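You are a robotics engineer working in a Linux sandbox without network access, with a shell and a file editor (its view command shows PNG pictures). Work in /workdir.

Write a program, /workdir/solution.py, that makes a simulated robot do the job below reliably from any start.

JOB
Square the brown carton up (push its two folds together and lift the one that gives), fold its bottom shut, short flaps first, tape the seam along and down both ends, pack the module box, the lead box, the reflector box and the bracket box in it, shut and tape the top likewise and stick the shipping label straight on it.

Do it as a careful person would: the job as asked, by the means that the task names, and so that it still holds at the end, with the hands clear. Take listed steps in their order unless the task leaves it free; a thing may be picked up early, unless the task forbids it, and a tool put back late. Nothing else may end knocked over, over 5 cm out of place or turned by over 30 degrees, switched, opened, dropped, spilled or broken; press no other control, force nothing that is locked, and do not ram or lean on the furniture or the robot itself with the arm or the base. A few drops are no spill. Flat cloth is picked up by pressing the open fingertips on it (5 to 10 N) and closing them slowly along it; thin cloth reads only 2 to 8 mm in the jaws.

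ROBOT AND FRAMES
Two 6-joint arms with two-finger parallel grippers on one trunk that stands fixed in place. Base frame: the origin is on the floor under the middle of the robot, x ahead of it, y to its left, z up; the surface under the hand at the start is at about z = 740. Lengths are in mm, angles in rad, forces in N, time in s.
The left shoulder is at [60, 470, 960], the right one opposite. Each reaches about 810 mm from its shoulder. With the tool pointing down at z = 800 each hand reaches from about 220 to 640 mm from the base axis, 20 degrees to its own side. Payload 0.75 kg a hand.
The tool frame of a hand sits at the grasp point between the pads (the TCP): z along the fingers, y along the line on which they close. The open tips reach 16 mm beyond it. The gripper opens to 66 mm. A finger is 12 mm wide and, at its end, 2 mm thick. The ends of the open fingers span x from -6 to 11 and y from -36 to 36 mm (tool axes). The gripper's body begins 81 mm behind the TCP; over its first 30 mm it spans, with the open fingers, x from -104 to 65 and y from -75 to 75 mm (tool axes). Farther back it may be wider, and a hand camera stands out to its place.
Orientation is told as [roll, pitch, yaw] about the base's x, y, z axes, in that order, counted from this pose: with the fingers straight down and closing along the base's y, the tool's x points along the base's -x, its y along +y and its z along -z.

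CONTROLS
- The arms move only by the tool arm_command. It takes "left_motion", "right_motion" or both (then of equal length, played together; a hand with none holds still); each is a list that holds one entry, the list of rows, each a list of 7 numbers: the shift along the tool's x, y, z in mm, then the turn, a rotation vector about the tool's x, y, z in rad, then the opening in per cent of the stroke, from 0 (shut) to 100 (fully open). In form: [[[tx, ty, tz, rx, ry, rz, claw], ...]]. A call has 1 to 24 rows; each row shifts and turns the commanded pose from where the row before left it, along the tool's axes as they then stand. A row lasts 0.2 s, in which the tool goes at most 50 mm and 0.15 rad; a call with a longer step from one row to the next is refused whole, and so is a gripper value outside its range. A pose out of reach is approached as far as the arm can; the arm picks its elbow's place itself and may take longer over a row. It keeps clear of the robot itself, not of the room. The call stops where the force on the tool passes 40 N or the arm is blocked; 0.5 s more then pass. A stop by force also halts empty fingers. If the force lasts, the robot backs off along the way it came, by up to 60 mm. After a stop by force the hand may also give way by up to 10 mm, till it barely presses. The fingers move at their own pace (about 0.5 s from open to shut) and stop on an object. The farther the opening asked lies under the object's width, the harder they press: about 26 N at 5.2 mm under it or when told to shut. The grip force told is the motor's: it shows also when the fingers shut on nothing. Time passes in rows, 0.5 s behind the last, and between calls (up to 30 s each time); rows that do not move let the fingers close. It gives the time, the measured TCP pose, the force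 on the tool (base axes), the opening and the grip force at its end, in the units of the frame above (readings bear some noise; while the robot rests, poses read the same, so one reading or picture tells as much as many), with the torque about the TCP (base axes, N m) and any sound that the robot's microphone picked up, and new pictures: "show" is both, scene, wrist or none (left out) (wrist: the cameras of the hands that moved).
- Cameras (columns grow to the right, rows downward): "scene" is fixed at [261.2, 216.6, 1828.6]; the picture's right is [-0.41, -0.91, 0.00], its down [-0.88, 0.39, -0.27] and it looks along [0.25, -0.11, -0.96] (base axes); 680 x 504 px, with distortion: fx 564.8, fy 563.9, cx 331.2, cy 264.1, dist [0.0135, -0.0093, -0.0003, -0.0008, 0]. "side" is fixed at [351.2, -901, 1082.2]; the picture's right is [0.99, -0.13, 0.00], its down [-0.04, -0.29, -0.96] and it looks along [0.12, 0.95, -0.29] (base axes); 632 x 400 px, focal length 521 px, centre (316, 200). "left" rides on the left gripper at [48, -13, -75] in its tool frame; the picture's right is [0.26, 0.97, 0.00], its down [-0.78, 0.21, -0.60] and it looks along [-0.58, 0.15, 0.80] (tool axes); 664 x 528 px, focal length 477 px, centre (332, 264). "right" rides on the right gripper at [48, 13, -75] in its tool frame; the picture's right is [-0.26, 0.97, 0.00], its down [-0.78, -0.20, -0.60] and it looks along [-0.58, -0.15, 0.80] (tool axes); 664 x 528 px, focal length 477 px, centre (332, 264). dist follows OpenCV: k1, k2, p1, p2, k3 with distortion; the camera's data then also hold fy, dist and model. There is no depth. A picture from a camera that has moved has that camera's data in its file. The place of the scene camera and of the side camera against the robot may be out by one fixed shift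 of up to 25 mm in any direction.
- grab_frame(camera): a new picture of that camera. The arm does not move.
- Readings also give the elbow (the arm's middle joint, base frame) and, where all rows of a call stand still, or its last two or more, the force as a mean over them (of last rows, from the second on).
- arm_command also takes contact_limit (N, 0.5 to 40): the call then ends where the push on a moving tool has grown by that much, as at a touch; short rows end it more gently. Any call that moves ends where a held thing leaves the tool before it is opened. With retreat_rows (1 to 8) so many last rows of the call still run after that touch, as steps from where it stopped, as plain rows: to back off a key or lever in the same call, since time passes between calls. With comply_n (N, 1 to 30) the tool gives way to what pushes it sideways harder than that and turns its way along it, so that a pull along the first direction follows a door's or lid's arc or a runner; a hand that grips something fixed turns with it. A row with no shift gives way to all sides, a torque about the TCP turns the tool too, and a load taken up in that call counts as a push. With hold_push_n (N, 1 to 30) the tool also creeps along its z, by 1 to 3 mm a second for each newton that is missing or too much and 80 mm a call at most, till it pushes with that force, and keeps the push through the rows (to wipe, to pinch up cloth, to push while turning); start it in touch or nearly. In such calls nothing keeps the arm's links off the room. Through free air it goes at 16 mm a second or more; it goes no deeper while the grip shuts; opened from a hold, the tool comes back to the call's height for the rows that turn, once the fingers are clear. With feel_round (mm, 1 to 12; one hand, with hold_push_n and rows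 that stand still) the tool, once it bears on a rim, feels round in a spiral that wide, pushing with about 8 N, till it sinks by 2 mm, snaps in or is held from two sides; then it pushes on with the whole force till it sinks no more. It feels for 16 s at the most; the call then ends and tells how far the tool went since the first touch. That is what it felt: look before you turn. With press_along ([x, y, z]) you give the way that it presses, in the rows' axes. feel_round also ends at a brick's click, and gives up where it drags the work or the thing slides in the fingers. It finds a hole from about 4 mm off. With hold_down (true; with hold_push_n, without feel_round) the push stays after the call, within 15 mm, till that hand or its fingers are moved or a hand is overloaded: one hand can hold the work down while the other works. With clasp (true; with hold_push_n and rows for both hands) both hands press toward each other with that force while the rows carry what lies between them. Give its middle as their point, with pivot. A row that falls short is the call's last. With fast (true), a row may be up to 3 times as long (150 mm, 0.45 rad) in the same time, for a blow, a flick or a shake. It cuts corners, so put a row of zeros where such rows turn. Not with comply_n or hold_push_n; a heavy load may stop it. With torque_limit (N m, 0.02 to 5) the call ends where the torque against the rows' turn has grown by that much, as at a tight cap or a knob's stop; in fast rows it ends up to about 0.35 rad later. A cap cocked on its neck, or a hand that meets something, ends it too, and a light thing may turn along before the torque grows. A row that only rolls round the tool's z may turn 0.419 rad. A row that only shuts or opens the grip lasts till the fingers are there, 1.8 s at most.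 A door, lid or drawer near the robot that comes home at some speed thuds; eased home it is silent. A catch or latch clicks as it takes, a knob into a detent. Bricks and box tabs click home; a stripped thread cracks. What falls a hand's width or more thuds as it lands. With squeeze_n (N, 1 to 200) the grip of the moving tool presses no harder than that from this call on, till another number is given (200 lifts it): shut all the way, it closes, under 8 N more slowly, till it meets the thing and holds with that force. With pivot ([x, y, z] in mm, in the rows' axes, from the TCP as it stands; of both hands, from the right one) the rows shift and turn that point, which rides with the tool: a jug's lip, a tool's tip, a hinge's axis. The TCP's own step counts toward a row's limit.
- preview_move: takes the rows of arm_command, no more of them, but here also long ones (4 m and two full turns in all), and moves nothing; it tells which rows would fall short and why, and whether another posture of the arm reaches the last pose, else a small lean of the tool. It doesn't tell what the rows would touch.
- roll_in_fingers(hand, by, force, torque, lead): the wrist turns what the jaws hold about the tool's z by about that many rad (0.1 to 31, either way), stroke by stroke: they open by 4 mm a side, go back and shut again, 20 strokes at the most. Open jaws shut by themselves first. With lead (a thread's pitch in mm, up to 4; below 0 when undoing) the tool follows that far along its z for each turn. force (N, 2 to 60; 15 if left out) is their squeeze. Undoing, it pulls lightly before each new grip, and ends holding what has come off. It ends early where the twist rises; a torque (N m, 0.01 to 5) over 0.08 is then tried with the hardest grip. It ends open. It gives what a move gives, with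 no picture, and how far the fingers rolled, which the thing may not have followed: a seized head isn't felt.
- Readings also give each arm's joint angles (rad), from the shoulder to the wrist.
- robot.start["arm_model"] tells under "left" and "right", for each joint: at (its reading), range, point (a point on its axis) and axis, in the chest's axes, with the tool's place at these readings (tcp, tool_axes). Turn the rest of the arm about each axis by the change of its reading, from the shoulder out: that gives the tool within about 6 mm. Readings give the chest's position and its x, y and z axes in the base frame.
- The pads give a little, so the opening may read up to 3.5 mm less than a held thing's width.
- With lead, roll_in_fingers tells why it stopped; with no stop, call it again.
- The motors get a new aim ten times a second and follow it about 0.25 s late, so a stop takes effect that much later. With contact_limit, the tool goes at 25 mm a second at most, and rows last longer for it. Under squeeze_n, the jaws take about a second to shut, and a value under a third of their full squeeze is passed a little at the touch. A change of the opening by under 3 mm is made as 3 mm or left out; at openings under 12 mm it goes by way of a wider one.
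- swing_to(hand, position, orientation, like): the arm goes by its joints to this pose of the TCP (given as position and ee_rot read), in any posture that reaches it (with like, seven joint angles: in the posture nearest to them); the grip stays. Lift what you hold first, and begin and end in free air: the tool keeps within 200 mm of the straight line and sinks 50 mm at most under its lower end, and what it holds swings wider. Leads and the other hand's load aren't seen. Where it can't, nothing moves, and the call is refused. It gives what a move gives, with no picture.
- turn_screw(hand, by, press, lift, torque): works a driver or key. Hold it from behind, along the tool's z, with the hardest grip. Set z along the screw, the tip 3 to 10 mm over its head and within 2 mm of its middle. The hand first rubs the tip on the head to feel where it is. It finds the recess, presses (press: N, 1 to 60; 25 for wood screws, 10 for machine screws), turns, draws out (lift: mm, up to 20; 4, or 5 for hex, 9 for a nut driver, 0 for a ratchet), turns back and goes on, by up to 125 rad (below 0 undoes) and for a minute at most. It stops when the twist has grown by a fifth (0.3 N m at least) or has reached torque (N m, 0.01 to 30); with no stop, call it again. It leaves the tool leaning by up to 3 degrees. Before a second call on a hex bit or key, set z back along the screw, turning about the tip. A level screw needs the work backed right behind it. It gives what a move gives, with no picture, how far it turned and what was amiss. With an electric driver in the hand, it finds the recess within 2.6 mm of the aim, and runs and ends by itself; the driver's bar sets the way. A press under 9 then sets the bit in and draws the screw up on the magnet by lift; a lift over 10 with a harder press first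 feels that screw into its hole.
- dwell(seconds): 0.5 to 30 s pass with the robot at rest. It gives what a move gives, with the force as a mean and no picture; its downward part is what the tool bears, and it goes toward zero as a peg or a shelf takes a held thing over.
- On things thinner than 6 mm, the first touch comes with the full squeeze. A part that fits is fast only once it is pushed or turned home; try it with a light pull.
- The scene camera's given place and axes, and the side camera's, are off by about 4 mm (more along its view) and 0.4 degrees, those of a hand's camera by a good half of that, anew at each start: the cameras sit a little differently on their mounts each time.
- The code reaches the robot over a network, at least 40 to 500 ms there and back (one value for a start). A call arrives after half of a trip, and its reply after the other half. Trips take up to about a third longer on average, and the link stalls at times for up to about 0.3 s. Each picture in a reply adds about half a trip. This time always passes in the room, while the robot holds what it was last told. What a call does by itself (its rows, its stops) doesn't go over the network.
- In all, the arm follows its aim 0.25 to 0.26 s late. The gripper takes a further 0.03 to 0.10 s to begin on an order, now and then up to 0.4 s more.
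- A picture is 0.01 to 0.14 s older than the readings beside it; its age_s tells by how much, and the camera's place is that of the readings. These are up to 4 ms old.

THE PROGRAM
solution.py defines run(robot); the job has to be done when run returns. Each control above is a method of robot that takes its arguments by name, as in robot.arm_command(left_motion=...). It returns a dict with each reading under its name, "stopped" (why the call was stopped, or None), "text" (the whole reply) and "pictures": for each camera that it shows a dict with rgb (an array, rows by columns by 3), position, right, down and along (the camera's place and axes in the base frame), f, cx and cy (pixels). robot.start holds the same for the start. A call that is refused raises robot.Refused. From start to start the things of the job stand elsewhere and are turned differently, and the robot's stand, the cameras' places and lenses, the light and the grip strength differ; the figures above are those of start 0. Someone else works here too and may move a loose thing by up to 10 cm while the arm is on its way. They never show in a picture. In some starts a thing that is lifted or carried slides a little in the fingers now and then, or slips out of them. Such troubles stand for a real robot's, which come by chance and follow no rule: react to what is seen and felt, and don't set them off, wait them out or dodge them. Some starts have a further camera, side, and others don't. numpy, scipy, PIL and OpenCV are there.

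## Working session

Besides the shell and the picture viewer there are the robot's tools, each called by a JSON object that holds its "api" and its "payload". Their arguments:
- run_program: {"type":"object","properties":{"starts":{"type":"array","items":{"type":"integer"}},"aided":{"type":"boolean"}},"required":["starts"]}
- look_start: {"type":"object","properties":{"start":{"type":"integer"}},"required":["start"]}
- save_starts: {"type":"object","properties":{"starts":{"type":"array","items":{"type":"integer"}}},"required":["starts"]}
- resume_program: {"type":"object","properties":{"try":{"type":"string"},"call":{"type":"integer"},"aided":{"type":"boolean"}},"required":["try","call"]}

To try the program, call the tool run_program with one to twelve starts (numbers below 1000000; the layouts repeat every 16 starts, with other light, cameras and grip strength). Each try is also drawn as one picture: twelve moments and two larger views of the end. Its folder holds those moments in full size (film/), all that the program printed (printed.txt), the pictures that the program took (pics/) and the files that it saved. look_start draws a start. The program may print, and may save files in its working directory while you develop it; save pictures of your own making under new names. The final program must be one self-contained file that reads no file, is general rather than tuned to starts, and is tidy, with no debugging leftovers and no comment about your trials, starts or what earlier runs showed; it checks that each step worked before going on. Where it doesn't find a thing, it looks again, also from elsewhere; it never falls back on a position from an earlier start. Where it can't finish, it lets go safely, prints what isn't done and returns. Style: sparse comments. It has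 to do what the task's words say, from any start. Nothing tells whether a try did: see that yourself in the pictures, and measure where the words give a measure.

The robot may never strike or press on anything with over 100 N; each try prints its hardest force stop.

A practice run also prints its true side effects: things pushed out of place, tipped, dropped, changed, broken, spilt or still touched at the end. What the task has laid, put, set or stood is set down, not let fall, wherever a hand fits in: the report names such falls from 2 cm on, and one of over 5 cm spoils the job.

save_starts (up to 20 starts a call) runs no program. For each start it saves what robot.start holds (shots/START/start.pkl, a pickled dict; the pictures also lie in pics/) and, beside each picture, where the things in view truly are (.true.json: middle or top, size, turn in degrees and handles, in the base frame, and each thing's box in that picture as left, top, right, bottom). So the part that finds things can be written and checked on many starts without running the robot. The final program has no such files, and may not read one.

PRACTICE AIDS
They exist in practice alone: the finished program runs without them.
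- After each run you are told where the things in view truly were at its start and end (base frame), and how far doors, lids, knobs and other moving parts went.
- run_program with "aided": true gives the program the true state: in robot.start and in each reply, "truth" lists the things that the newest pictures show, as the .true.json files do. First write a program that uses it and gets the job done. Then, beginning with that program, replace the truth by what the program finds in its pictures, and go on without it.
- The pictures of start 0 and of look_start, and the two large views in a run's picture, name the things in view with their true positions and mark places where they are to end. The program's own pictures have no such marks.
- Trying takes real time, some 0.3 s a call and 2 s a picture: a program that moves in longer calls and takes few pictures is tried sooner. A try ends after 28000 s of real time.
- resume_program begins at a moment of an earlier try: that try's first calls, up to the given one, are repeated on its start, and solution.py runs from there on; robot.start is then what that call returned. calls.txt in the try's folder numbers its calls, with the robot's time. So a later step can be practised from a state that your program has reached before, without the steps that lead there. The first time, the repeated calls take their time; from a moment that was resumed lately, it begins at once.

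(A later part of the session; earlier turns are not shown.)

```bash
cd /workdir && cat src/a_core.py src/b_room.py
```

```text
"""Squares up, tapes, packs, shuts and labels the shipping carton with two soft arms."""
import cv2
import numpy as np
from scipy.ndimage import gaussian_filter1d, map_coordinates
from scipy.optimize import least_squares
from scipy.spatial.transform import Rotation

TABLE = 740.0
EX, EY, EZ = np.eye(3)
DOWN = np.diag([-1.0, 1.0, -1.0])
rad = np.radians


class Failed(Exception):
    """A step could not be done."""


def check(condition, trouble):
    if not condition:
        raise Failed(trouble)


# ---------------------------------------------------------------- geometry

def vec(*values):
    return np.array(values, float)


def unit(v):
    return np.asarray(v, float) / np.linalg.norm(v)


def wrap(angle, period=2 * np.pi):
    return (angle + period / 2) % period - period / 2


def rot_x(a):
    c, s = np.cos(a), np.sin(a)
    return np.array([[1, 0, 0], [0, c, -s], [0, s, c]])


def rot_y(a):
    c, s = np.cos(a), np.sin(a)
    return np.array([[c, 0, s], [0, 1, 0], [-s, 0, c]])


def rot_z(a):
    c, s = np.cos(a), np.sin(a)
    return np.array([[c, -s, 0], [s, c, 0], [0, 0, 1]])


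def from_rotvec(v):
    return cv2.Rodrigues(np.array(v, float))[0]


def to_rotvec(R):
    return Rotation.from_matrix(R).as_rotvec()


def pose(p=(0, 0, 0), R=np.eye(3)):
    T = np.eye(4)
    T[:3, :3], T[:3, 3] = R, p
    return T


def inv(T):
    return pose(-T[:3, :3].T @ T[:3, 3], T[:3, :3].T)


def apply(T, points):
    return np.asarray(points, float) @ T[:3, :3].T + T[:3, 3]


def shifted(T, d):
    return pose(T[:3, 3] + d, T[:3, :3])


def nudged(T, x):
    """T moved by x[:3] and turned about its own origin by x[3:], both in base axes."""
    return pose(T[:3, 3] + x[:3], from_rotvec(x[3:6]) @ T[:3, :3])


def planar(x, y, yaw, z=TABLE):
    return pose((x, y, z), rot_z(yaw))


def heading(T):
    return np.arctan2(T[1, 0], T[0, 0])


def azimuth_of(direction):
    return np.degrees(np.arctan2(direction[1], direction[0]))


def blend(A, B, t):
    turn = to_rotvec(A[:3, :3].T @ B[:3, :3])
    return pose(A[:3, 3] + t * (B[:3, 3] - A[:3, 3]), A[:3, :3] @ from_rotvec(t * turn))


def apart(A, B):
    return np.linalg.norm(A[:3, 3] - B[:3, 3]), np.linalg.norm(to_rotvec(A[:3, :3].T @ B[:3, :3]))


def tool_axes(along, across):
    """Tool orientation with the fingers along `along`, closing as near along `across` as can be."""
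    z = unit(along)
    x = unit(np.cross(across, z))
    return np.column_stack([x, np.cross(z, x), z])


def line(A, B, step=20.0, turn=0.09):
    """Poses from A (left out) to B."""
    d, a = apart(A, B)
    n = max(1, int(np.ceil(max(d / step, a / turn))))
    return [blend(A, B, (k + 1) / n) for k in range(n)]


def through(poses, step=20.0, turn=0.09):
    return [T for A, B in zip(poses, poses[1:]) for T in line(A, B, step, turn)]


# ---------------------------------------------------------------- arms

UPPER, FORE, HAND, CRANK = 305.9, 300.0, 199.7, 0.1974
LOW = vec(-3.054, -1.815, 0.035, -3.054, -1.832, -3.054)
HIGH = vec(3.054, 1.221, 3.106, 3.054, 2.199, 3.054)
STROKE = 66.0
TIP = vec(3, 0, 16)
# mass (kg) of upper arm, forearm, wrist and hand
MASSES = (0.8, 0.85, 0.15, 0.75)
# joint stiffness in N m per rad
STIFFNESS = vec(155, 210, 300, 80, 120, 30)


def margin(q):
    return min((q - LOW).min(), (HIGH - q).min())


class Arm:
    """Kinematics of one arm, its calibration, and what it was last told."""

    def __init__(self, name, start):
        self.name = name
        self.side = 1 if name == "left" else -1
        model = start["arm_model"][name]
        self.shoulder = vec(*model["point"][1]) + start["chest position"]
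        self.calibrate(np.zeros(18))
        self.read(start)
        self.q = np.delete(model["at"], 2)
        self.aim, self.way, self.trim = self.q.copy(), np.zeros(6), np.zeros(6)
        self.told = self.forward(self.q)
        self.claw = 100.0
        self.load = []
        self.carried = np.zeros((0, 3))
        self.mount = inv(self.told) @ camera_pose(start["pictures"][name])

    def calibrate(self, x):
        """x: joint zeros, shift and turn of the arm's foot, shift and turn of its camera."""
        self.zero = x[:6]
        self.foot = pose(self.shoulder + x[6:9], from_rotvec(x[9:12])) @ pose(-self.shoulder)
        self.lens = pose(x[12:15], from_rotvec(x[15:18]))

    def read(self, reply):
        self.q = np.delete(reply[self.name + "_joint angles"], 2)
        R = Rotation.from_euler("xyz", reply[self.name + "_ee_rot"]).as_matrix() @ DOWN
        for q in self.backward(pose(reply[self.name + "_position"], R)):
            if np.abs(wrap(q - self.q)).max() < 0.05:
                self.q = self.q + wrap(q - self.q)
        self.width = reply[self.name + "_gripper_width"]

    def links(self, q):
        """Joint axes, elbow, wrist and tool orientation of the nominal arm."""
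        m = -self.side
        A = rot_z(m * q[0])
        B = A @ rot_y(q[1] + q[2])
        C = B @ rot_z(m * q[3])
        R = C @ rot_y(q[4]) @ rot_z(m * q[5])
        elbow = self.shoulder + UPPER * (A @ rot_y(q[1] + CRANK))[:, 2]
        axes = np.array([m * EZ, A[:, 1], A[:, 1], m * B[:, 2], C[:, 1], m * R[:, 2]])
        return axes, elbow, elbow + FORE * B[:, 2], R

    def forward(self, q):
        _, _, wrist, R = self.links(q)
        return pose(wrist + HAND * R[:, 2], R)

    def backward(self, T):
        m = -self.side
        d = T[:3, 3] - HAND * T[:3, 2] - self.shoulder
        c = (d @ d - UPPER ** 2 - FORE ** 2) / (2 * UPPER * FORE)
        if abs(c) > 1:
            return []
        bend = np.arccos(c)
        lean = np.arctan2(np.hypot(d[0], d[1]), d[2]) - np.arctan2(FORE * np.sin(bend), UPPER + FORE * c)
        yaw = np.arctan2(d[1], d[0])
        M = (rot_z(yaw) @ rot_y(lean + bend)).T @ T[:3, :3]
        return [vec(m * yaw, lean - CRANK, bend + CRANK, m * np.arctan2(s * M[1, 2], s * M[0, 2]),
                    s * np.arccos(np.clip(M[2, 2], -1, 1)), m * np.arctan2(s * M[2, 1], -s * M[2, 0]))
                for s in (1, -1)]

    def place(self, q=None):
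        """True pose of the tool at these joint readings."""
        return self.foot @ self.forward((self.q if q is None else q) + self.zero)

    def goal(self):
        return self.place(self.aim)

    def miss(self):
        """How far the fingertips rest from their aim."""
        return apply(self.place(), TIP) - apply(self.goal(), TIP)

    def postures(self, T):
        return [q - self.zero for q in self.backward(inv(self.foot) @ T)]

    def solve(self, T, near):
        """The joint readings for a true pose that go on from `near`; None if out of reach."""
        found = [near + wrap(q - near) for q in self.postures(T)]
        return min(found, key=lambda q: np.abs(q - near).sum()) if found else None

    def torque(self, q, force, point, first=5):
        """Joint torques (N m) from a force at a point carried by joint `first`."""
        axes, elbow, wrist, _ = self.links(q)
        centres = np.array([self.shoulder, self.shoulder, elbow, wrist, wrist, wrist])
        t = (axes * np.cross(point - centres, force)).sum(1) / 1000
        t[first + 1:] = 0
        return t

    def lag(self, q, way):
        """How far each joint rests from its command, by gravity and by friction against `way`."""
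        _, elbow, wrist, R = self.links(q)
        centres = (0.3 * self.shoulder + 0.7 * elbow, 0.4 * elbow + 0.6 * wrist,
                   wrist + 40 * R[:, 2], wrist + R @ (-12, 0, 100))
        t = sum(self.torque(q, -9.81 * m * EZ, c, j) for m, c, j in zip(MASSES, centres, (1, 2, 4, 5)))
        sag = vec(0, 0.23 + 0.145 * t[1], 0.25, 0.57 * t[3], 0.47 * t[4], 0)
        return rad(sag - way * vec(0.19, 0.51 + 0.078 * t[1], 0.52, 0.2, 0.25, 0.22))

    def command_for(self, q, load=()):
        """Takes q as the next aim and gives the angles to tell; a load is (force, point in the tool)."""
        self.way = np.clip(self.way + (q - self.aim) / rad(0.07), -1, 1)
        self.aim = q
        T = self.forward(q)
        bend = sum(self.torque(q, f, apply(T, p)) for f, p in (*self.load, *load)) / STIFFNESS
        told = q - self.lag(q, self.way) - bend + self.trim
        return np.clip(told, LOW + vec(0, 0, CRANK + 0.03, 0, 0, 0), HIGH)


def camera_pose(picture):
    return pose(picture["position"], Rotation.from_matrix(
        np.column_stack([picture["right"], picture["down"], picture["along"]])).as_matrix())


class Rig:
    """Moves the arms along true poses and takes calibrated pictures."""

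    def __init__(self, robot):
        self.robot = robot
        self.left, self.right = Arm("left", robot.start), Arm("right", robot.start)
        self.arms = (self.left, self.right)
        self.scene_error = np.zeros(6)
        self.white = {}
        self.heard = ""

    def call(self, name, **arguments):
        reply = getattr(self.robot, name)(**arguments)
        self.heard += " ".join(row for row in reply["text"].splitlines() if row.startswith("heard"))
        if "left_position" in reply:
            for arm in self.arms:
                arm.read(reply)
        return reply

    def other(self, arm):
        return self.right if arm is self.left else self.left

    def swing(self, arm, q):
        """A move through free air to these joint readings; False if the robot refuses it."""
        before = arm.aim, arm.way, arm.trim
        arm.trim = np.zeros(6)
        told = arm.command_for(q)
        T = arm.forward(told)
        try:
            reply = self.call("swing_to", hand=arm.name, position=T[:3, 3].tolist(),
                              orientation=Rotation.from_matrix(T[:3, :3] @ DOWN).as_euler("xyz").tolist(),
                              like=np.insert(told, 2, 0).tolist())
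        except self.robot.Refused:
            arm.aim, arm.way, arm.trim = before
            return False
        arm.told = T
        if reply["stopped"]:
            self.resume(arm)
            raise Failed(reply["stopped"])
        return True

    def resume(self, arm):
        """After a stop, the command lies where the tool has got to."""
        arm.aim, arm.way, arm.trim = arm.q.copy(), np.zeros(6), np.zeros(6)
        arm.told = arm.forward(arm.q)

    def play(self, paths, openings=None, loads=None, **options):
        """Plays true poses, a row each, on one arm or both. openings and loads go by arm and row."""
        n = max(len(path) for path in paths.values())
        told = {}
        for arm, path in paths.items():
            qs = [arm.aim]
            for T in list(path) + [path[-1]] * (n - len(path)):
                q = arm.solve(T, qs[-1])
                if q is None or margin(q) < -0.03:
                    raise Failed(f"the {arm.name} hand cannot reach {T[:3, 3].round()}")
                qs.append(q)
            told[arm] = qs[1:]
        for arm, qs in told.items():
            extra = (loads or {}).get(arm, [()] * n)
            told[arm] = [arm.forward(arm.command_for(q, e)) for q, e in zip(qs, extra)]
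        rows = {arm: [] for arm in paths}
        for k in range(n):
            steps = [apart(arm.told, told[arm][k]) for arm in paths]
            parts = max(1, int(np.ceil(max(max(d / 48, a / 0.145) for d, a in steps))))
            for arm in paths:
                begin = arm.told
                if openings:
                    arm.claw = float(min(100, 100 * openings[arm][k] / STROKE))
                for j in range(parts):
                    T = blend(begin, told[arm][k], (j + 1) / parts)
                    D = inv(arm.told) @ T
                    rows[arm].append([*D[:3, 3].tolist(), *to_rotvec(D[:3, :3]).tolist(), arm.claw])
                    arm.told = T
        total = len(next(iter(rows.values())))
        size = int(np.ceil(total / np.ceil(total / 24)))
        for k in range(0, total, size):
            reply = self.call("arm_command", **{arm.name + "_motion": [r[k:k + size]] for arm, r in rows.items()},
                              **options)
            if reply["stopped"]:
                for arm in paths:
                    self.resume(arm)
                raise Failed(reply["stopped"])

    def move(self, arm, *poses, step=25.0, turn=0.1):
        self.play({arm: through([arm.goal(), *poses], step, turn)})

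    def wait(self, seconds):
        for _ in range(int(np.ceil(seconds / 30))):
            self.call("dwell", seconds=min(seconds, 30))

    def grip(self, arm, opening, **options):
        """Opens or shuts the fingers to so many mm and gives the width they come to."""
        arm.claw = float(np.clip(100 * opening / STROKE, 0, 100))
        self.call("arm_command", **{arm.name + "_motion": [[[0, 0, 0, 0, 0, 0, arm.claw]] * 3]}, **options)
        return arm.width

    def settle(self, *arms, within=1.5, rounds=3):
        """Trims the commands till the free arms rest on their aims."""
        for _ in range(rounds):
            off = [arm for arm in arms if apart(arm.place(), arm.goal())[0] > within]
            if not off:
                break
            for arm in off:
                error = arm.aim - arm.q
                arm.trim = arm.trim + np.clip(error, -0.06, 0.06) * np.abs(arm.way)
                arm.way = np.where(np.abs(error) > rad(0.04), np.sign(error), arm.way)
            self.play({arm: [arm.goal()] for arm in off})

    def look(self, arm=None):
        """A picture from an arm's camera or, with no arm, from the scene camera."""
        name = arm.name if arm else "scene"
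        picture = self.call("grab_frame", camera=name)["pictures"][name]
        view = View(picture, self.white.get(name), arm)
        if arm:
            view.q = arm.solve(arm.foot @ view.T @ inv(arm.mount), arm.q)
            view.q = arm.q if view.q is None else view.q + arm.zero
            view.T = arm.place(view.q) @ arm.lens @ arm.mount
        else:
            view.T = nudged(view.T, self.scene_error)
        return view


# ---------------------------------------------------------------- room to move

RING = np.array([(np.cos(a), np.sin(a)) for a in rad(np.arange(7.5, 360, 15))])


def beyond(a, b):
    """The signed distance from a corner, given the distances from its two sides."""
    return np.where((a > 0) & (b > 0), np.sqrt(a * a + b * b), np.maximum(a, b))


class Solid:
    """A box about the origin of T, its upright edges rounded off by `radius`."""

    def __init__(self, T, size, radius=0.0):
        self.T, self.size, self.radius = T, vec(*size), radius

    def corners(self):
        ring = RING if self.radius else RING[3::6]
        ring = np.sign(ring) * (self.size[:2] / 2 - self.radius) + self.radius * ring
        return apply(self.T, [(x, y, z * self.size[2] / 2) for z in (-1, 1) for x, y in ring])

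    def points(self, spacing=22):
        return apply(self.T, block(*[(-half, half) for half in self.size / 2], spacing))


def distances(solids, points):
    """For each point, its signed distance from the nearest solid."""
    T, half = np.array([s.T for s in solids], np.float32), np.array([s.size / 2 for s in solids], np.float32)
    radius = np.array([[s.radius] for s in solids], np.float32)
    local = T[:, :3, :3].transpose(0, 2, 1) @ (np.float32(points).reshape(-1, 3).T - T[:, :3, 3:])
    x, y, z = (np.abs(local) - half[..., None]).transpose(1, 0, 2)
    return beyond(beyond(x + radius, y + radius) - radius, z).min(0)


def block(xs, ys, zs, spacing=22):
    axes = [np.linspace(a, b, 2 + int(abs(b - a) / spacing)) for a, b in (xs, ys, zs)]
    return np.stack(np.meshgrid(*axes), -1).reshape(-1, 3)


BODY = np.vstack([block((-21, 21), (-76, 76), (-98, -75)), block((24, 64), (-24, 24), (-92, -73)),
                  block((-108, -40), (-22, 22), (-136, -99)), block((-38, 30), (-25, 25), (-215, -110), 35)])
PLATE = Solid(pose((-20, 0, 808)), (400, 1300, 50))
TOP = Solid(pose((600, 0, TABLE - 50)), (1000, 3000, 100))


def finger_points(opening, spared=0.0):
    """Points on both fingers, leaving out the last `spared` mm."""
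    points = []
    for back in np.linspace(spared, 66, 6):
        t = back / 66
        for x in (-3 - 23 * t, 3, 9 + 18 * t):
            for y in (opening / 2 + 8 * t, opening / 2 + 2.5 + 27 * t):
                points += [(x, y, 16 - back), (x, -y, 16 - back)]
    return np.array(points)


OPEN_HAND, SHUT_HAND = (np.vstack([BODY, finger_points(opening)]) for opening in (STROKE, 0))


def room(poses, points, solids):
    """The least distance between the solids and these points of a tool at these poses."""
    return float(distances(solids, np.vstack([apply(T, points) for T in poses])).min())


def tip_at(point, R, tip=TIP):
    """The tool pose that has this tip at this point."""
    return pose(vec(*point) - R @ tip, R)


def posture_for(arm, poses, near=None):
    """The posture at the first pose from which the arm passes through them all with most to spare."""
    best = (-1.0, None)
    for first in arm.postures(poses[0]):
        q, spare = first, 1.0
        for T in poses:
            last, q = q, arm.solve(T, q)
            if q is None:
                spare = -1.0
                break
            spare = min(spare, margin(q), 0.6 * (q[2] - 0.33), 0.7 - np.abs(q - last).max(),
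                        0.1 + abs(q[4]))
        if near is not None:
            spare -= 0.01 * np.abs(first - near).sum()
        if spare > best[0]:
            best = (spare, first)
    return best


def lean(azimuth, tilt):
    """A direction `tilt` degrees off straight down, toward `azimuth` degrees."""
    a, t = rad(azimuth), rad(tilt)
    return vec(np.sin(t) * np.cos(a), np.sin(t) * np.sin(a), -np.cos(t))


def stance(azimuth, tilt, roll=0.0):
    """Tool axes for a leaning hand; with no roll its fingers lie side by side, the camera underneath."""
    return tool_axes(lean(azimuth, tilt), vec(-np.sin(rad(azimuth)), np.cos(rad(azimuth)), 0)) @ rot_z(rad(roll))


def touch(point, normal, R, out=0.0):
    """The pose in which shut fingertips meet a face at this point."""
    return tip_at(point + normal * (out + np.abs(normal @ R)[:2] @ (6, 2.25)), R)


def rate(arm, options, points, solids, enough=20.0, moving=()):
    """Of (cost, poses, tag) options, the one that the arm passes best: its whole cost, tag and first posture."""
    ranked = []
    for cost, poses, tag in options:
        if np.linalg.norm(np.array(poses)[:, :3] @ (0, 0, -HAND, 1) - arm.shoulder, axis=1).max() > UPPER + FORE + 10:
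            continue
        clear = min(room(poses, points, solids), room(poses, OPEN_HAND, [PLATE]),
                    *(room([T], points, there) for T, there in zip(poses, moving)))
        if clear > 4:
            ranked.append((cost + 2 * max(0.0, 1 - clear / enough) ** 2, poses, tag))
    best = None
    for cost, poses, tag in sorted(ranked, key=lambda option: option[0]):
        if best and cost > best[0]:
            break
        spare, q = posture_for(arm, poses[:1] + through(poses, 20, 0.15), arm.aim)
        cost += 3 * max(0.0, 1 - spare / 0.25) ** 2
        if spare > -0.02 and (best is None or cost < best[0]):
            best = (cost, tag, q)
    check(best, f"the {arm.name} hand finds no way to get there")
    return best


def choose(*arguments):
    return rate(*arguments)[1:]


def cheapest(plan, candidates, tried=30):
    """Of (least cost, candidate) pairs, the result of the plan that costs least; plan gives (cost, result)."""
    best, trouble = None, Failed("there is no room")
    for least, candidate in sorted(candidates, key=lambda pair: pair[0])[:tried]:
        if best and least > best[0] - 0.2:
            break
        try:
            cost, result = plan(candidate)
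        except Failed as why:
            trouble = why
            continue
        if best is None or least + cost < best[0]:
            best = (least + cost, result)
    if best is None:
        raise trouble
    return best[1]


def hand_solids(T, opening):
    return [Solid(T @ pose((3, 0, 2)), (26, opening + 20, 28)), Solid(T @ pose((0, 0, -42)), (54, opening + 56, 64)),
            Solid(T @ pose((0, 0, -86)), (44, 154, 26)), Solid(T @ pose((44, 0, -83)), (44, 50, 24)),
            Solid(T @ pose((-50, 0, -117)), (122, 48, 42)), Solid(T @ pose((0, 0, -165)), (70, 70, 110), 20)]


def arm_solids(arm):
    _, elbow, wrist, _ = arm.links(arm.aim)
    fore = pose((elbow + wrist) / 2, tool_axes(wrist - elbow, vec(0.3, 1, 0.1)))
    upper = pose((elbow + arm.shoulder) / 2, tool_axes(elbow - arm.shoulder, vec(0.3, 1, 0.1)))
    return [Solid(fore, (70, 70, FORE + 50), 30), Solid(upper, (80, 80, UPPER + 50), 30),
            *hand_solids(arm.goal(), arm.width)]


def clearance(arm, q, points, solids):
    """The least room that the hand, what it carries and the forearm have in this posture."""
    _, elbow, wrist, R = arm.links(q + arm.zero)
    P = np.vstack([points @ R.T + wrist + HAND * R[:, 2], np.linspace(elbow, wrist, 7)])
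    least = distances(solids, apply(arm.foot, P))
    return min(least[:-7].min(), least[-7:].min() - 38)


def displaced(arm, q, shift, back=0.0):
    found = arm.solve(shifted(arm.place(q) @ pose((0, 0, -back)), shift), q)
    fits = found is not None and margin(found) > 0 and found[2] > 0.35 and np.abs(found - q).max() < 1.2
    return found if fits else None


def escape(arm, q, room_at, want):
    """Postures that lead from q out of a tight place by its widest passage."""
    steps = [tuple(d) for d in block((-1, 1), (-1, 1), (0, 1), 1.1)]
    ahead, seen = [(room_at(q), room_at(q), (0, 0, 0), [q])], {(0, 0, 0)}
    while ahead and len(seen) < 900:
        ahead.sort(key=lambda node: node[0] + 0.1 * node[1])
        least, here, cell, way = ahead.pop()
        if here >= want:
            return way
        for near in {tuple(np.add(cell, step)) for step in steps} - seen:
            seen.add(near)
            found = displaced(arm, q, 12 * vec(*near))
            there = 0 if found is None else room_at(found)
            if there > min(6, least - 2) and found is not None:
                ahead.append((min(least, there), there, near, way + [found]))
    return [q]


def route(arm, start, goal, room_at, want, tries):
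    """Postures that lead from start to goal by straight joint moves with room to spare, or None."""
    def tool(q):
        return arm.forward(q)[:3, 3]

    ends = [(tool(q), min(room_at(q), want) - 4) for q in (start, goal)]

    def free(a, b):
        n = 2 + int(np.abs((b - a) * (620, 620, 500, 200, 250, 110)).sum() / 35)
        for t in sorted(np.linspace(0, 1, n), key=lambda t: abs(t - 0.5)):
            q = a + t * (b - a)
            if room_at(q) < min([want] + [least + 0.15 * np.linalg.norm(tool(q) - p) for p, least in ends]):
                return False
        return True

    if free(start, goal):
        return [goal]
    lifts = [(60, 0), (0, 70), (120, 30), (60, 110), (200, 60), (280, 110)]
    outs, ins = ([end] + [q for q in (displaced(arm, end, up * EZ, back) for up, back in lifts) if q is not None and free(end, q)]
                 for end in (start, goal))
    pairs = sorted(((i, j) for i in range(len(outs)) for j in range(len(ins))), key=sum)
    for i, j in pairs[1:]:
        if free(outs[i], ins[j]):
            return [outs[i]] * (i > 0) + [ins[j]] * (j > 0) + [goal]
    rng = np.random.default_rng(0)
    for _ in range(tries):
        a, b = outs[rng.integers(len(outs))], ins[rng.integers(len(ins))]
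        via = a + rng.uniform(0.2, 0.8, 6) * (b - a) + rng.normal(0, 0.3, 6) - vec(0, 0.3, 0, 0, 0, 0)
        if margin(via) > 0.05 and via[2] > 0.4 and free(a, via) and free(via, b):
            return [a, via, b, goal]
    return None


def glide(rig, arm, goal):
    """Goes to a posture by rows, squarely across the wrist's dead point where that lies between."""
    stops = [arm.aim, goal]
    if arm.aim[4] * goal[4] < 0:
        middle = arm.aim + (goal - arm.aim) * arm.aim[4] / (arm.aim[4] - goal[4])
        stops[1:1] = [middle + np.copysign(0.15, q[4]) * np.eye(6)[4] for q in stops]
    rig.play({arm: [arm.place(q) for a, b in zip(stops, stops[1:])
                    for q in np.linspace(a, b, 2 + int(np.abs(b - a).max() / 0.1))[1:]]})
    if np.abs(arm.q - goal).max() > 0.4:
        rig.resume(arm)
        raise Failed(f"the {arm.name} arm has come to another posture")


def travel(rig, arm, goal, solids):
    """Takes the arm through free air to a posture."""
    points = np.vstack([BODY, finger_points(max(arm.width, arm.claw * STROKE / 100)), arm.carried])
    solids = [*solids, PLATE, TOP, *arm_solids(rig.other(arm))]

    def room_at(q):
        return clearance(arm, q, points, solids)

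    for loose, want, tries in ((-1e3, 28, 0), (40, 28, 150), (40, 12, 250)):
        out, into = (escape(arm, q, room_at, loose) for q in (arm.aim, goal))
        way = route(arm, out[-1], into[-1], room_at, want, tries)
        if way:
            break
    check(way, f"the {arm.name} arm finds no free way")
    if out[1:]:
        rig.play({arm: [arm.place(q) for q in out[1:]]})
    for q in way:
        first = arm.aim
        n = int(np.ceil(np.abs((q - first) * (1, 1, 1, 0.6, 0.8, 0.3)).max() / 0.7 - 1e-3))
        for k in range(1, n + 1):
            between = first + (q - first) * k / n
            if k < n and abs(between[4]) < 0.15:
                between[4] = np.copysign(0.15, between[4])
            if not rig.swing(arm, between):
                glide(rig, arm, between)
    if into[1:]:
        rig.play({arm: [arm.place(q) for q in into[-2::-1]]})
```

```bash
cd /workdir && cat src/c_vision.py src/e_things.py
```

```text
# ---------------------------------------------------------------- pictures

class View:
    """A picture with its camera."""

    def __init__(self, picture, white=None, arm=None):
        self.rgb = np.asarray(picture["rgb"], np.float32) * (np.float32(1) if white is None else np.float32(white))
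        self.T = camera_pose(picture)
        self.focal = vec(picture["f"], picture.get("fy", picture["f"]))
        self.centre = vec(picture["cx"], picture["cy"])
        self.dist = picture.get("dist")
        self.arm, self.opening, self.q = arm, arm and arm.width, None

    def project(self, points, T=None):
        Q = apply(inv(self.T if T is None else T), points)
        u = Q[..., :2] / np.maximum(Q[..., 2:], 1.0)
        if self.dist is not None:
            k1, k2, p1, p2, k3 = self.dist
            x, y = u[..., :1], u[..., 1:]
            r = np.minimum(x * x + y * y, 1.5)
            u = u * (1 + r * (k1 + r * (k2 + r * k3))) + np.concatenate(
                [2 * p1 * x * y + p2 * (r + 2 * x * x), p1 * (r + 2 * y * y) + 2 * p2 * x * y], -1)
        return u * self.focal + self.centre

    def rays(self, pixels):
        u = (np.asarray(pixels, float) - self.centre) / self.focal
        if self.dist is not None:
            u = cv2.undistortPoints(u.reshape(-1, 1, 2), np.eye(3), np.asarray(self.dist, float)).reshape(u.shape)
        return np.concatenate([u, np.ones_like(u[..., :1])], -1) @ self.T[:3, :3].T

    def on_plane(self, pixels, z):
        d = self.rays(pixels)
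        return self.T[:3, 3] + d * (z - self.T[2, 3]) / d[..., 2:]

    def sample(self, image, pixels, outside=0):
        g = np.clip(pixels, -9, 9000).astype(np.float32)
        return cv2.remap(image, g[..., 0], g[..., 1], cv2.INTER_LINEAR, borderValue=outside)

    def flatten(self, frame, xs, ys, image=None):
        """The picture as it falls on the frame's xy plane; rows go with xs, columns with ys."""
        X, Y = np.meshgrid(xs, ys, indexing="ij")
        return self.sample(self.rgb if image is None else image,
                           self.project(apply(frame, np.stack([X, Y, 0 * X], -1))))

    def warmth(self):
        return (self.rgb[..., 0] - self.rgb[..., 2]) / (self.rgb.sum(2) + 40)

    def brightness(self):
        return np.log(self.rgb.sum(2) + 30)

    def colours(self):
        """Hue (-30 to 330 degrees), saturation and value."""
        h, s, v = cv2.split(cv2.cvtColor(cv2.GaussianBlur(self.rgb, (0, 0), 0.6) / 255, cv2.COLOR_RGB2HSV))
        return (h + 30) % 360 - 30, s, v

    def tinted(self, low, high, saturation):
        h, s, v = self.colours()
        return (h > low) & (h < high) & (s > saturation) & (v > 0.12)

    def pale(self):
        _, s, v = self.colours()
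        return (s < 0.16) & (v > 0.68)

    def cover(self, bodies):
        """Where convex bodies, given by their corners, lie in the picture."""
        mask = np.zeros(self.rgb.shape[:2], np.uint8)
        for corners in bodies:
            depth = apply(inv(self.T), corners)[:, 2] - 15
            i, j = np.nonzero((depth[:, None] > 0) & (depth < 0))
            cuts = corners[i] + (corners[j] - corners[i]) * (depth[i] / (depth[i] - depth[j]))[:, None]
            if depth.max() > 0:
                pixels = self.project(np.vstack([corners[depth > 0], cuts]))
                cv2.fillConvexPoly(mask, cv2.convexHull(np.int32(np.round(pixels * 16))), 1, shift=4)
        return mask > 0

    def shade(self, solids):
        return self.cover(solid.corners() for solid in solids)

    def fingers(self):
        """Where a hand's own fingers fill its picture."""
        if not self.arm:
            return np.zeros(self.rgb.shape[:2], bool)
        points = apply(self.T @ inv(self.arm.mount), finger_points(self.opening))
        near = grown(self.cover([points[0::2], points[1::2]]), 6)
        dark = (self.rgb.sum(2) < 190) & (np.abs(self.warmth()) < 0.06) & grown(near, 70)
        return near | grown(cv2.morphologyEx(np.uint8(dark), cv2.MORPH_OPEN, np.ones((15, 15))), 4)


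def grown(mask, by):
    return cv2.dilate(mask.astype(np.uint8), np.ones((2 * by + 1, 2 * by + 1))) > 0


def blobs(mask, least):
    """The mask with its larger patches filled out to their hulls, and the patches' middles."""
    filled, middles = np.zeros(mask.shape, np.uint8), []
    closed = cv2.morphologyEx(mask.astype(np.uint8), cv2.MORPH_CLOSE, np.ones((5, 5)))
    for contour in cv2.findContours(closed, cv2.RETR_EXTERNAL, cv2.CHAIN_APPROX_SIMPLE)[0]:
        hull = cv2.convexHull(contour)
        m = cv2.moments(hull)
        if m["m00"] > least:
            cv2.fillConvexPoly(filled, hull, 1)
            middles.append(vec(m["m10"], m["m01"]) / m["m00"])
    return filled > 0, middles


def agreement(view, solids, mask, hidden):
    """How well the solids cover the mask about them, and how much of them is in sight."""
    model = view.shade(solids)
    seen = model & ~hidden
    either = seen | (mask & ~hidden & grown(model, 4 + int(np.sqrt(model.sum()) / 8)))
    whole = np.vstack([view.project(solid.corners()) for solid in solids])
    framed = np.clip(whole, 0, mask.shape[::-1])
    inside = np.divide(*(cv2.contourArea(cv2.convexHull(np.float32(u))) + 1 for u in (framed, whole)))
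    return (seen & mask).sum() / (either.sum() + 1), inside * seen.sum() / (model.sum() + 1)


def contour_of(view, solids, hidden):
    """The solids' outer contour as weights on their corners, with its normals."""
    corners = [view.project(solid.corners()) for solid in solids]
    total, first = sum(len(u) for u in corners), 0
    weights, normals = [np.zeros((0, total))], [np.zeros((0, 2))]
    for u in corners:
        hull = cv2.convexHull(np.float32(u), returnPoints=False).ravel()
        for i, j in zip(hull, np.roll(hull, -1)):
            n = int(min(np.linalg.norm(u[j] - u[i]) / 3 + 0.6, 60))
            if n:
                w = np.zeros((n, total))
                w[:, first + j] = (np.arange(n) + 0.5) / n
                w[:, first + i] = 1 - w[:, first + j]
                weights.append(w)
                normals.append([unit((u[j] - u[i])[::-1] * (1, -1))] * n)
        first += len(u)
    weights, normals = np.vstack(weights), np.vstack(normals)
    outside = weights @ np.vstack(corners) + 2.5 * normals
    covered = map_coordinates(np.uint8(view.shade(solids) | hidden), outside.T[::-1], order=0, cval=1)
    return weights[covered == 0], normals[covered == 0]


def fit_outline(view, mask, hidden, shape, guess, spread):
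    """The values for which the solids of shape(values) have the mask's outline."""
    gap = np.subtract(*(cv2.distanceTransform(np.uint8(m), cv2.DIST_L2, 5) for m in (~mask, mask)))
    gap = np.clip(gap - 0.5 * np.sign(gap), -500, 500)
    x, spread = vec(*guess), vec(*spread)

    def pixels(values):
        return view.project(np.vstack([solid.corners() for solid in shape(values)]))

    for scale in (24, 16, 12, 8, 6, 4, 3, 2, 1.5, 1.2, 1.2):
        weights, normals = contour_of(view, shape(x), hidden)
        u = pixels(x)
        off = map_coordinates(gap, (weights @ u).T[::-1], order=1, mode="nearest")
        J = np.column_stack([(weights @ (pixels(x + 0.01 * step) - u) * normals).sum(1) * 100
                             for step in np.diag(spread)])
        w = 0.5 / (1 + (off / scale) ** 2) / max(1, scale / 3)
        x = x - spread * np.linalg.solve(J.T * w @ J + np.eye(len(x)), J.T @ (w * off) + (x - guess) / spread)
    return x


def best_fit(view, mask, hidden, shape, guesses, spread, fits=2):
    """Fits from the likeliest guesses. Gives the agreement, the share in sight and the values."""
    ranked = sorted(guesses, key=lambda x: -np.prod(agreement(view, shape(x), mask, hidden)))
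    fitted = [fit_outline(view, mask, hidden, shape, guess, spread) for guess in ranked[:fits]]
    found = [(*agreement(view, shape(x), mask, hidden), x) for x in fitted]
    return max(found, key=lambda f: f[0] * f[1] ** 0.25, default=(0.0, 0.0, None))


def outline(segments, spacing):
    """Points, directions and kinds along (from, to, kind) segments."""
    P, D, K = [], [], []
    for a, b, kind in segments:
        a, b = vec(*a), vec(*b)
        n = max(2, int(np.linalg.norm(b - a) / spacing) + 1)
        P.append(np.linspace(a, b, n))
        D += [unit(b - a)] * n
        K += [kind] * n
    return np.vstack(P), np.array(D), np.array(K)


def search(view, T, P, D, reach, score, hidden):
    """Seeks the best score across each point's line. Gives which were found, where, and the normals."""
    u = view.project(P, T)
    t = view.project(P + D, T) - u
    t /= np.linalg.norm(t, axis=1, keepdims=True) + 1e-9
    n = np.column_stack([t[:, 1], -t[:, 0]])
    s = np.arange(-reach - 8, reach + 9)
    grid = u[:, None] + n[:, None] * s[None, :, None]

    def profile(image, outside=0):
        return np.mean([view.sample(image, grid + k * t[:, None], outside) for k in (-3, -1.5, 0, 1.5, 3)], 0)

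    value = score(profile)
    value[cv2.dilate((profile(hidden, 1) > 0).astype(np.uint8), np.ones((1, 5))) > 0] = 0
    value[:, :8] = value[:, -8:] = 0
    i = value.argmax(1).clip(1, len(s) - 2)
    a, b, c = (value[np.arange(len(P)), i + k] for k in (-1, 0, 1))
    offset = s[i] + 0.5 * (a - c) / (a - 2 * b + c - 1e-9)
    return (b > 1) & (a > 0) & (c > 0), u + n * offset[:, None], n


# ---------------------------------------------------------------- the things of the job

BOXES = {"module box": (150, 58, 36), "lead box": (80, 55, 30),
         "reflector box": (70, 52, 22), "bracket box": (76, 44, 32)}
# hue from, hue to, least saturation
TINTS = {"module box": (17, 37, 0.52), "lead box": (41, 66, 0.42), "reflector box": (-18, 14, 0.4),
         "bracket box": (210, 242, 0.42), "tape gun": (-18, 14, 0.42)}
WEIGHTS = {"module box": 1.5, "lead box": 0.6, "reflector box": 0.3, "bracket box": 0.6, "tape gun": 3.5, "label": 0.0}
ROLLER, ROLL, HANDLE = vec(142, -50, 0), vec(37, 9.5, 0), vec(-88.5, -18, 0)
GUN_LEVEL, LABEL_LEVEL = 29.0, 75.0
LABEL = (114, 76, 0.4)
BOARD, BOARD_LEAN = (427, 305), rad(30)
CARD_THICK = 3.4
# heights of the long flaps' hinges, standing on the open top flaps and on the shut bottom
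BOTTOM_UP, UPRIGHT = FLAP + HEIGHT, HEIGHT + CARD_THICK / 2


def gun_solids(T):
    return [Solid(T @ pose(ROLL), (106, 106, 58), 53), Solid(T @ pose(HANDLE), (130, 22, 34)),
            Solid(T @ pose(ROLLER), (24, 24, 54), 12), Solid(T @ pose((108, -22, 0), rot_z(-0.6)), (85, 44, 54))]


def gun_red(T):
    return [Solid(T @ pose(ROLL + 24.5 * EZ), (72, 72, 2), 36), Solid(T @ pose(HANDLE), (129, 22, 34), 3)]


def board_plate(T, thick=4.0):
    return [Solid(T @ pose(R=rot_y(BOARD_LEAN)) @ pose((thick / 2, 0, BOARD[1] / 2)), (thick, *BOARD))]


class Carton:
    """Where the carton is and how it is folded. Its frame has x along the seam and z toward the open end.

    Sides 0 to 3 face +y, -x, -y and +x. Angles are in degrees.
    """

    def __init__(self, place, level=BOTTOM_UP, angle=90.0, lying=False, short=0.0, long=0.0):
        self.place, self.level, self.angle, self.lying = place, level, angle, lying
        self.short, self.long = short, long

    def but(self, **changes):
        return Carton(**{**vars(self), **changes})

    def facing_away(self):
        """The same carton with its x pointing away from the robot."""
        return self.but(place=self.place @ pose(R=rot_z(np.pi * (self.place[0, 0] < 0))))

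    def frame(self):
        """A lying carton's place is the middle of the wall beneath, with x toward its top flaps."""
        if not self.lying:
            return self.place
        a = rad(self.angle)
        return self.place @ pose((RIM_X, -WIDTH / 2 * np.cos(a), WIDTH / 2 * np.sin(a) + CARD_THICK),
                                 np.column_stack([-EY, EZ, -EX]))

    def top(self):
        """A frame in the middle of the shut flaps' upper face."""
        return self.place @ pose((0, 0, self.level + CARD_THICK / 2))

    def corner(self, k):
        a = rad(self.angle)
        ahead = LENGTH / 2 * (1 - 2 * (k % 2)) + WIDTH / 2 * np.cos(a)
        return vec(ahead, WIDTH / 2 * np.sin(a), 0) * (1 - 2 * (k % 4 // 2))

    def wall(self, k):
        """A frame at the foot of a side, in the middle of the card, with x inward."""
        a, b = self.corner(k), self.corner(k + 1)
        along = unit(a - b)
        inward = np.cross(along, EZ)
        return self.frame() @ pose((a + b - CARD_THICK * inward) / 2, np.column_stack([inward, along, EZ]))

    def flap(self, k, fold):
        """A frame in a flap's hinge, with z along the flap and x out of its inner face."""
        return self.wall(k) @ pose((0, 0, self.level - 4 * (k % 2)), rot_y(rad(fold)))

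    def panels(self, thick=CARD_THICK, sides=range(4)):
        """Walls and flaps, thickened outward."""
        found, out = [], (CARD_THICK - thick) / 2
        for k in sides:
            span, fold = (WIDTH, self.short) if k % 2 else (LENGTH, self.long)
            overlap = 2 * CARD_THICK * np.sin(rad(self.angle))
            found += [Solid(self.wall(k) @ pose((out, 0, self.level / 2)), (thick, span + overlap, self.level)),
                      Solid(self.flap(k, fold) @ pose((out, 0, FLAP / 2)), (thick, span - 6, FLAP))]
        return found

    def seen(self):
        floor = [Solid(self.place @ pose((0, 0, 4)), (LENGTH, WIDTH, 8))] * int(self.level == UPRIGHT)
        return self.panels() + floor

    def bulk(self):
        T = self.place
        corners = apply(inv(T), np.vstack([panel.corners() for panel in self.panels()]))
        low, high = corners.min(0), corners.max(0)
        return Solid(T @ pose((low + high) / 2), high - low)


def flat_values(T):
    return vec(T[0, 3], T[1, 3], heading(T))


class Job:
    """What is known of the table, and the looking that keeps it up to date."""

    def __init__(self, rig):
        self.rig = rig
        self.rng = np.random.default_rng(1)
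        self.carton = self.board = self.edge = self.feeder = None
        self.places, self.sizes = {}, {name: vec(*size) for name, size in {**BOXES, "label": LABEL}.items()}
        self.loose = ["tape gun", "label", *BOXES]
        self.packed = {}
        self.held = {}
        self.way_back = {}

    def body(self, name, T):
        return gun_solids(T) if name == "tape gun" else [Solid(T, self.sizes[name])]

    def things(self, *skip):
        feeder = [Solid(self.feeder @ pose((36, 0, -LABEL_LEVEL / 2)), (112, 124, LABEL_LEVEL))] if self.feeder is not None else []
        return feeder + [solid for name, T in self.places.items() if name not in skip for solid in self.body(name, T)]

    def solids(self, *skip):
        """All that stands on the table but the carton."""
        return self.things(*skip) + board_plate(self.board, 120.0)

    def in_hands(self, skip=None):
        return [solid for arm, (name, hold) in self.held.items() if arm is not skip
                for solid in self.body(name, arm.place() @ inv(hold))]

    def take_up(self, arm, name, hold):
        """Notes that a hand holds a thing; hold is the tool's pose in the thing's frame."""
        self.held[arm] = name, hold
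        self.places.pop(name, None)
        arm.carried = np.vstack([solid.points(30) if solid.radius == 0 else solid.corners()
                                 for solid in self.body(name, inv(hold))])
        arm.load = [(-WEIGHTS[name] * EZ, apply(inv(hold), (15 * (name == "tape gun"), 0, 0)))]

    def let_go(self, arm):
        self.held.pop(arm, None)
        arm.carried, arm.load = np.zeros((0, 3)), []

    def check_grip(self, arm):
        name, hold = self.held[arm]
        if arm.width < 12:
            self.let_go(arm)
            raise Failed(f"the {name} has slipped out of the fingers")

    def put_back(self, arm):
        """Sets what a hand holds down where it came from."""
        name, hold = self.held[arm]
        way, opening = self.way_back[arm]
        self.go(arm, posture_for(arm, way[::-1], arm.aim)[1])
        self.rig.play({arm: way[::-1]})
        self.let_go(arm)
        self.rig.grip(arm, opening)
        self.places[name] = way[0] @ inv(hold)
        self.rig.move(arm, way[0] @ pose((0, 0, -60)), step=12)

    def go(self, arm, posture, opening=None):
        """Takes an arm through free air to a posture."""
        if opening is not None and abs(arm.claw * STROKE / 100 - opening) > 1:
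            self.rig.grip(arm, opening)
        carton = self.carton.panels() if self.carton.long < -20 else [self.carton.bulk()]
        travel(self.rig, arm, posture, self.solids() + self.in_hands(arm) + carton)

    def park(self, *arms):
        for arm in arms or self.rig.arms:
            if arm not in self.held and np.abs(arm.aim - parked(arm)).max() > 0.05:
                self.go(arm, parked(arm))

    def peek(self, arm, target, directions, distance=260.0):
        """A hand camera's picture of the target; directions list (azimuth, tilt) as for lean, best first."""
        options = []
        for k, (azimuth, tilt) in enumerate(directions):
            for spin in (180, 0, 90, 270):
                T = aim_camera(arm, target - distance * lean(azimuth, tilt), target, rad(azimuth + spin + 1))
                options.append((k / 4, [T], None))
        solids = self.solids() + self.in_hands() + [self.carton.bulk(), TOP] + arm_solids(self.rig.other(arm))
        self.go(arm, choose(arm, options, OPEN_HAND, solids, 40)[1], STROKE)
        self.rig.wait(0.5)
        return self.rig.look(arm)

    def overlook(self, arm, target):
        """A picture of the target from above, on the arm's side of it."""
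        toward = azimuth_of(target - arm.shoulder)
        return self.peek(arm, target, [(toward + turn, tilt) for tilt in (30, 45, 15) for turn in (0, 30, -30)], 330)

    def hidden(self, view, solids):
        arms = [solid for arm in self.rig.arms if arm is not view.arm for solid in arm_solids(arm)]
        return grown(view.shade(arms + [PLATE]), 4) | grown(view.shade(solids), 2) | view.fingers()

    def on_table(self, point):
        return self.edge - 20 < point[0] < self.edge + 560 and abs(point[1]) < 680

    def patches(self, view, name):
        """Where a picture has this thing's colour, the middles of those patches, and where it could be hidden."""
        alike = [] if name == "label" else self.things(name, "label") + self.in_hands()
        hidden = self.hidden(view, alike + [self.carton.bulk()])
        return *blobs((view.pale() if name == "label" else view.tinted(*TINTS[name])) & ~hidden, 120), hidden

    def sight(self, view, name, in_sight=0.6):
        """Looks for a thing in a picture, first where it was. Tells whether it is found."""
        mask, middles, hidden = self.patches(view, name)
        if name in BOXES:
            a, b, c = BOXES[name]
            forms = [(size, size[2] / 2) for size in (self.sizes[name], *map(np.array, ((a, b, c), (a, c, b), (b, c, a))))]
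        else:
            forms = [(LABEL, LABEL_LEVEL) if name == "label" else (None, GUN_LEVEL)]

        def guesses(size, level):
            points = [view.on_plane(middle, TABLE + (2 * level - 4 if size is None else level)) for middle in middles]
            yaws = rad(np.arange(-180, 180, 15) if size is None else np.arange(-90, 90, 30))
            return [vec(*(p - rot_z(yaw) @ ROLL * (size is None))[:2], yaw)
                    for p in points if self.on_table(p) for yaw in yaws]

        trials = [(*forms[0], [flat_values(self.places[name])], in_sight)] if name in self.places else []
        for size, level, starts, least in trials + [(*form, guesses(*form), 0.8) for form in forms]:
            def shape(x):
                T = planar(*x, TABLE + level)
                return gun_red(T) if size is None else [Solid(T, size)]

            fit, share, x = best_fit(view, mask, hidden, shape, starts, (30, 30, 0.5), 3)
            if fit > 0.82 and share > least:
                self.places[name] = planar(*x, TABLE + level)
                if name in BOXES:
                    self.sizes[name] = size
                elif name == "label":
                    self.places[name] = self.feeder = toward_feeder(view, self.places[name])
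                return True
        return False

    def sight_carton(self, view, expected, free=(), wide=True):
        """Fits each of these cartons to a picture, with some of its angles free. Gives the best, or None."""
        mask = cv2.GaussianBlur(view.warmth(), (0, 0), 0.7) > 0.052
        hidden = self.hidden(view, self.things("label") + self.in_hands() + board_plate(self.board))
        spread = (30, 30, 0.3, *[15] * len(free))
        shifts = [np.r_[dx, dy, rad(turn), [0] * len(free)] for dx in range(-120, 121, 40)
                  for dy in range(-120, 121, 40) for turn in (-40, -20, 0, 20, 40)]
        best = (0.88, None)
        for steps in ([0], shifts)[:1 + wide]:
            for carton in expected:
                def moved(x):
                    return carton.but(place=planar(*x[:3]), **dict(zip(free, x[3:])))

                first = np.r_[flat_values(carton.place), [getattr(carton, name) for name in free]]
                fit, share, x = best_fit(view, mask, hidden, lambda v: moved(v).seen(),
                                         [first + step for step in steps], spread, 4)
                if fit > best[0] and share > 0.3:
                    best = (fit, moved(x))
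            if best[0] > 0.93:
                break
        return best[1]

    def sight_fixtures(self, view):
        """Finds the table's front edge and the instruction board."""
        xs, ys = np.arange(120, 420, 2.0), np.arange(-450, 450, 4.0)
        top = view.flatten(pose((0, 0, TABLE)), xs, ys, np.float32(view.tinted(185, 240, 0.09)))
        self.edge = xs[np.argmax(np.convolve(top.mean(1) > 0.25, np.ones(10))[9:] > 9.5)]
        guesses = [vec(self.edge + dx, y, 0) for dx in (440, 490, 540) for y in range(-200, 201, 80)]
        fit, _, x = best_fit(view, blobs(view.pale(), 6000)[0], self.hidden(view, []),
                             lambda v: board_plate(planar(*v)), guesses, (40, 60, 0.2))
        check(fit > 0.75, "the instruction board is not in sight")
        self.board = planar(*x)

    def glance(self):
        """Makes sure, from where the arms are, that nothing has been moved meanwhile."""
        view = self.rig.look()
        for name, T in [(name, self.places[name]) for name in self.loose if name in self.places]:
            mask, _, hidden = self.patches(view, name)
            fit, share = agreement(view, gun_red(T) if name == "tape gun" else self.body(name, T), mask, hidden)
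            check(fit > 0.3 or share < 0.6, f"the {name} was moved")
            if fit < 0.7 and self.sight(view, name, 0.85):
                check(apart(T, self.places[name])[0] < 25, f"the {name} was moved")
        seen = self.sight_carton(view, [self.carton], wide=False)
        if seen is None:
            seen = self.sight_carton(view, [self.carton])
        check(seen is None or apart(seen.place, self.carton.place)[0] < 25, "the carton was moved")

    def find(self, name, view):
        """Finds a thing in the scene picture or, failing that, with the hands' cameras."""
        if self.sight(view, name):
            return
        spots = [vec(self.edge + dx, y, TABLE) for y in (300, -300, 500, -500, 100, -100) for dx in (120, 300)]
        for spot in ([self.places[name][:3, 3]] if name in self.places else []) + spots:
            arm = self.rig.left if spot[1] > 0 else self.rig.right
            try:
                found = arm not in self.held and self.sight(self.overlook(arm, spot), name)
            except Failed:
                continue
            self.park(arm)
            if found:
                return
        raise Failed(f"the {name} is nowhere in sight")

    def survey(self, *expected, free=(), wanted=()):
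        """Stands back and looks at the whole table. The carton has to be one of those expected."""
        self.park()
        view, expected = self.rig.look(), expected or [self.carton]
        for _ in range(2):
            for name in self.loose:
                self.sight(view, name)
            seen = self.sight_carton(view, expected, free)
            if seen is None or apart(seen.place, self.carton.place)[0] < 25:
                break
            self.carton = seen
        for arm in self.rig.arms:
            if seen is None and arm not in self.held:
                seen = self.sight_carton(self.overlook(arm, self.carton.bulk().T[:3, 3]), expected, free)
                self.park(arm)
        check(seen, "the carton is not as it should be")
        self.carton = seen
        for name in wanted:
            self.find(name, view)


def toward_feeder(view, T):
    """The label's frame, turned so that its x points to the dark feeder under it."""
    ends = [view.flatten(T, side * np.arange(63.0, 78, 3), np.arange(-40.0, 41, 8)).mean() for side in (1, -1)]
    return T if ends[0] <= ends[1] else T @ pose(R=rot_z(np.pi))


def take_stock(job):
    job.sight_fixtures(job.rig.look())
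    job.survey(wanted=job.loose)
```

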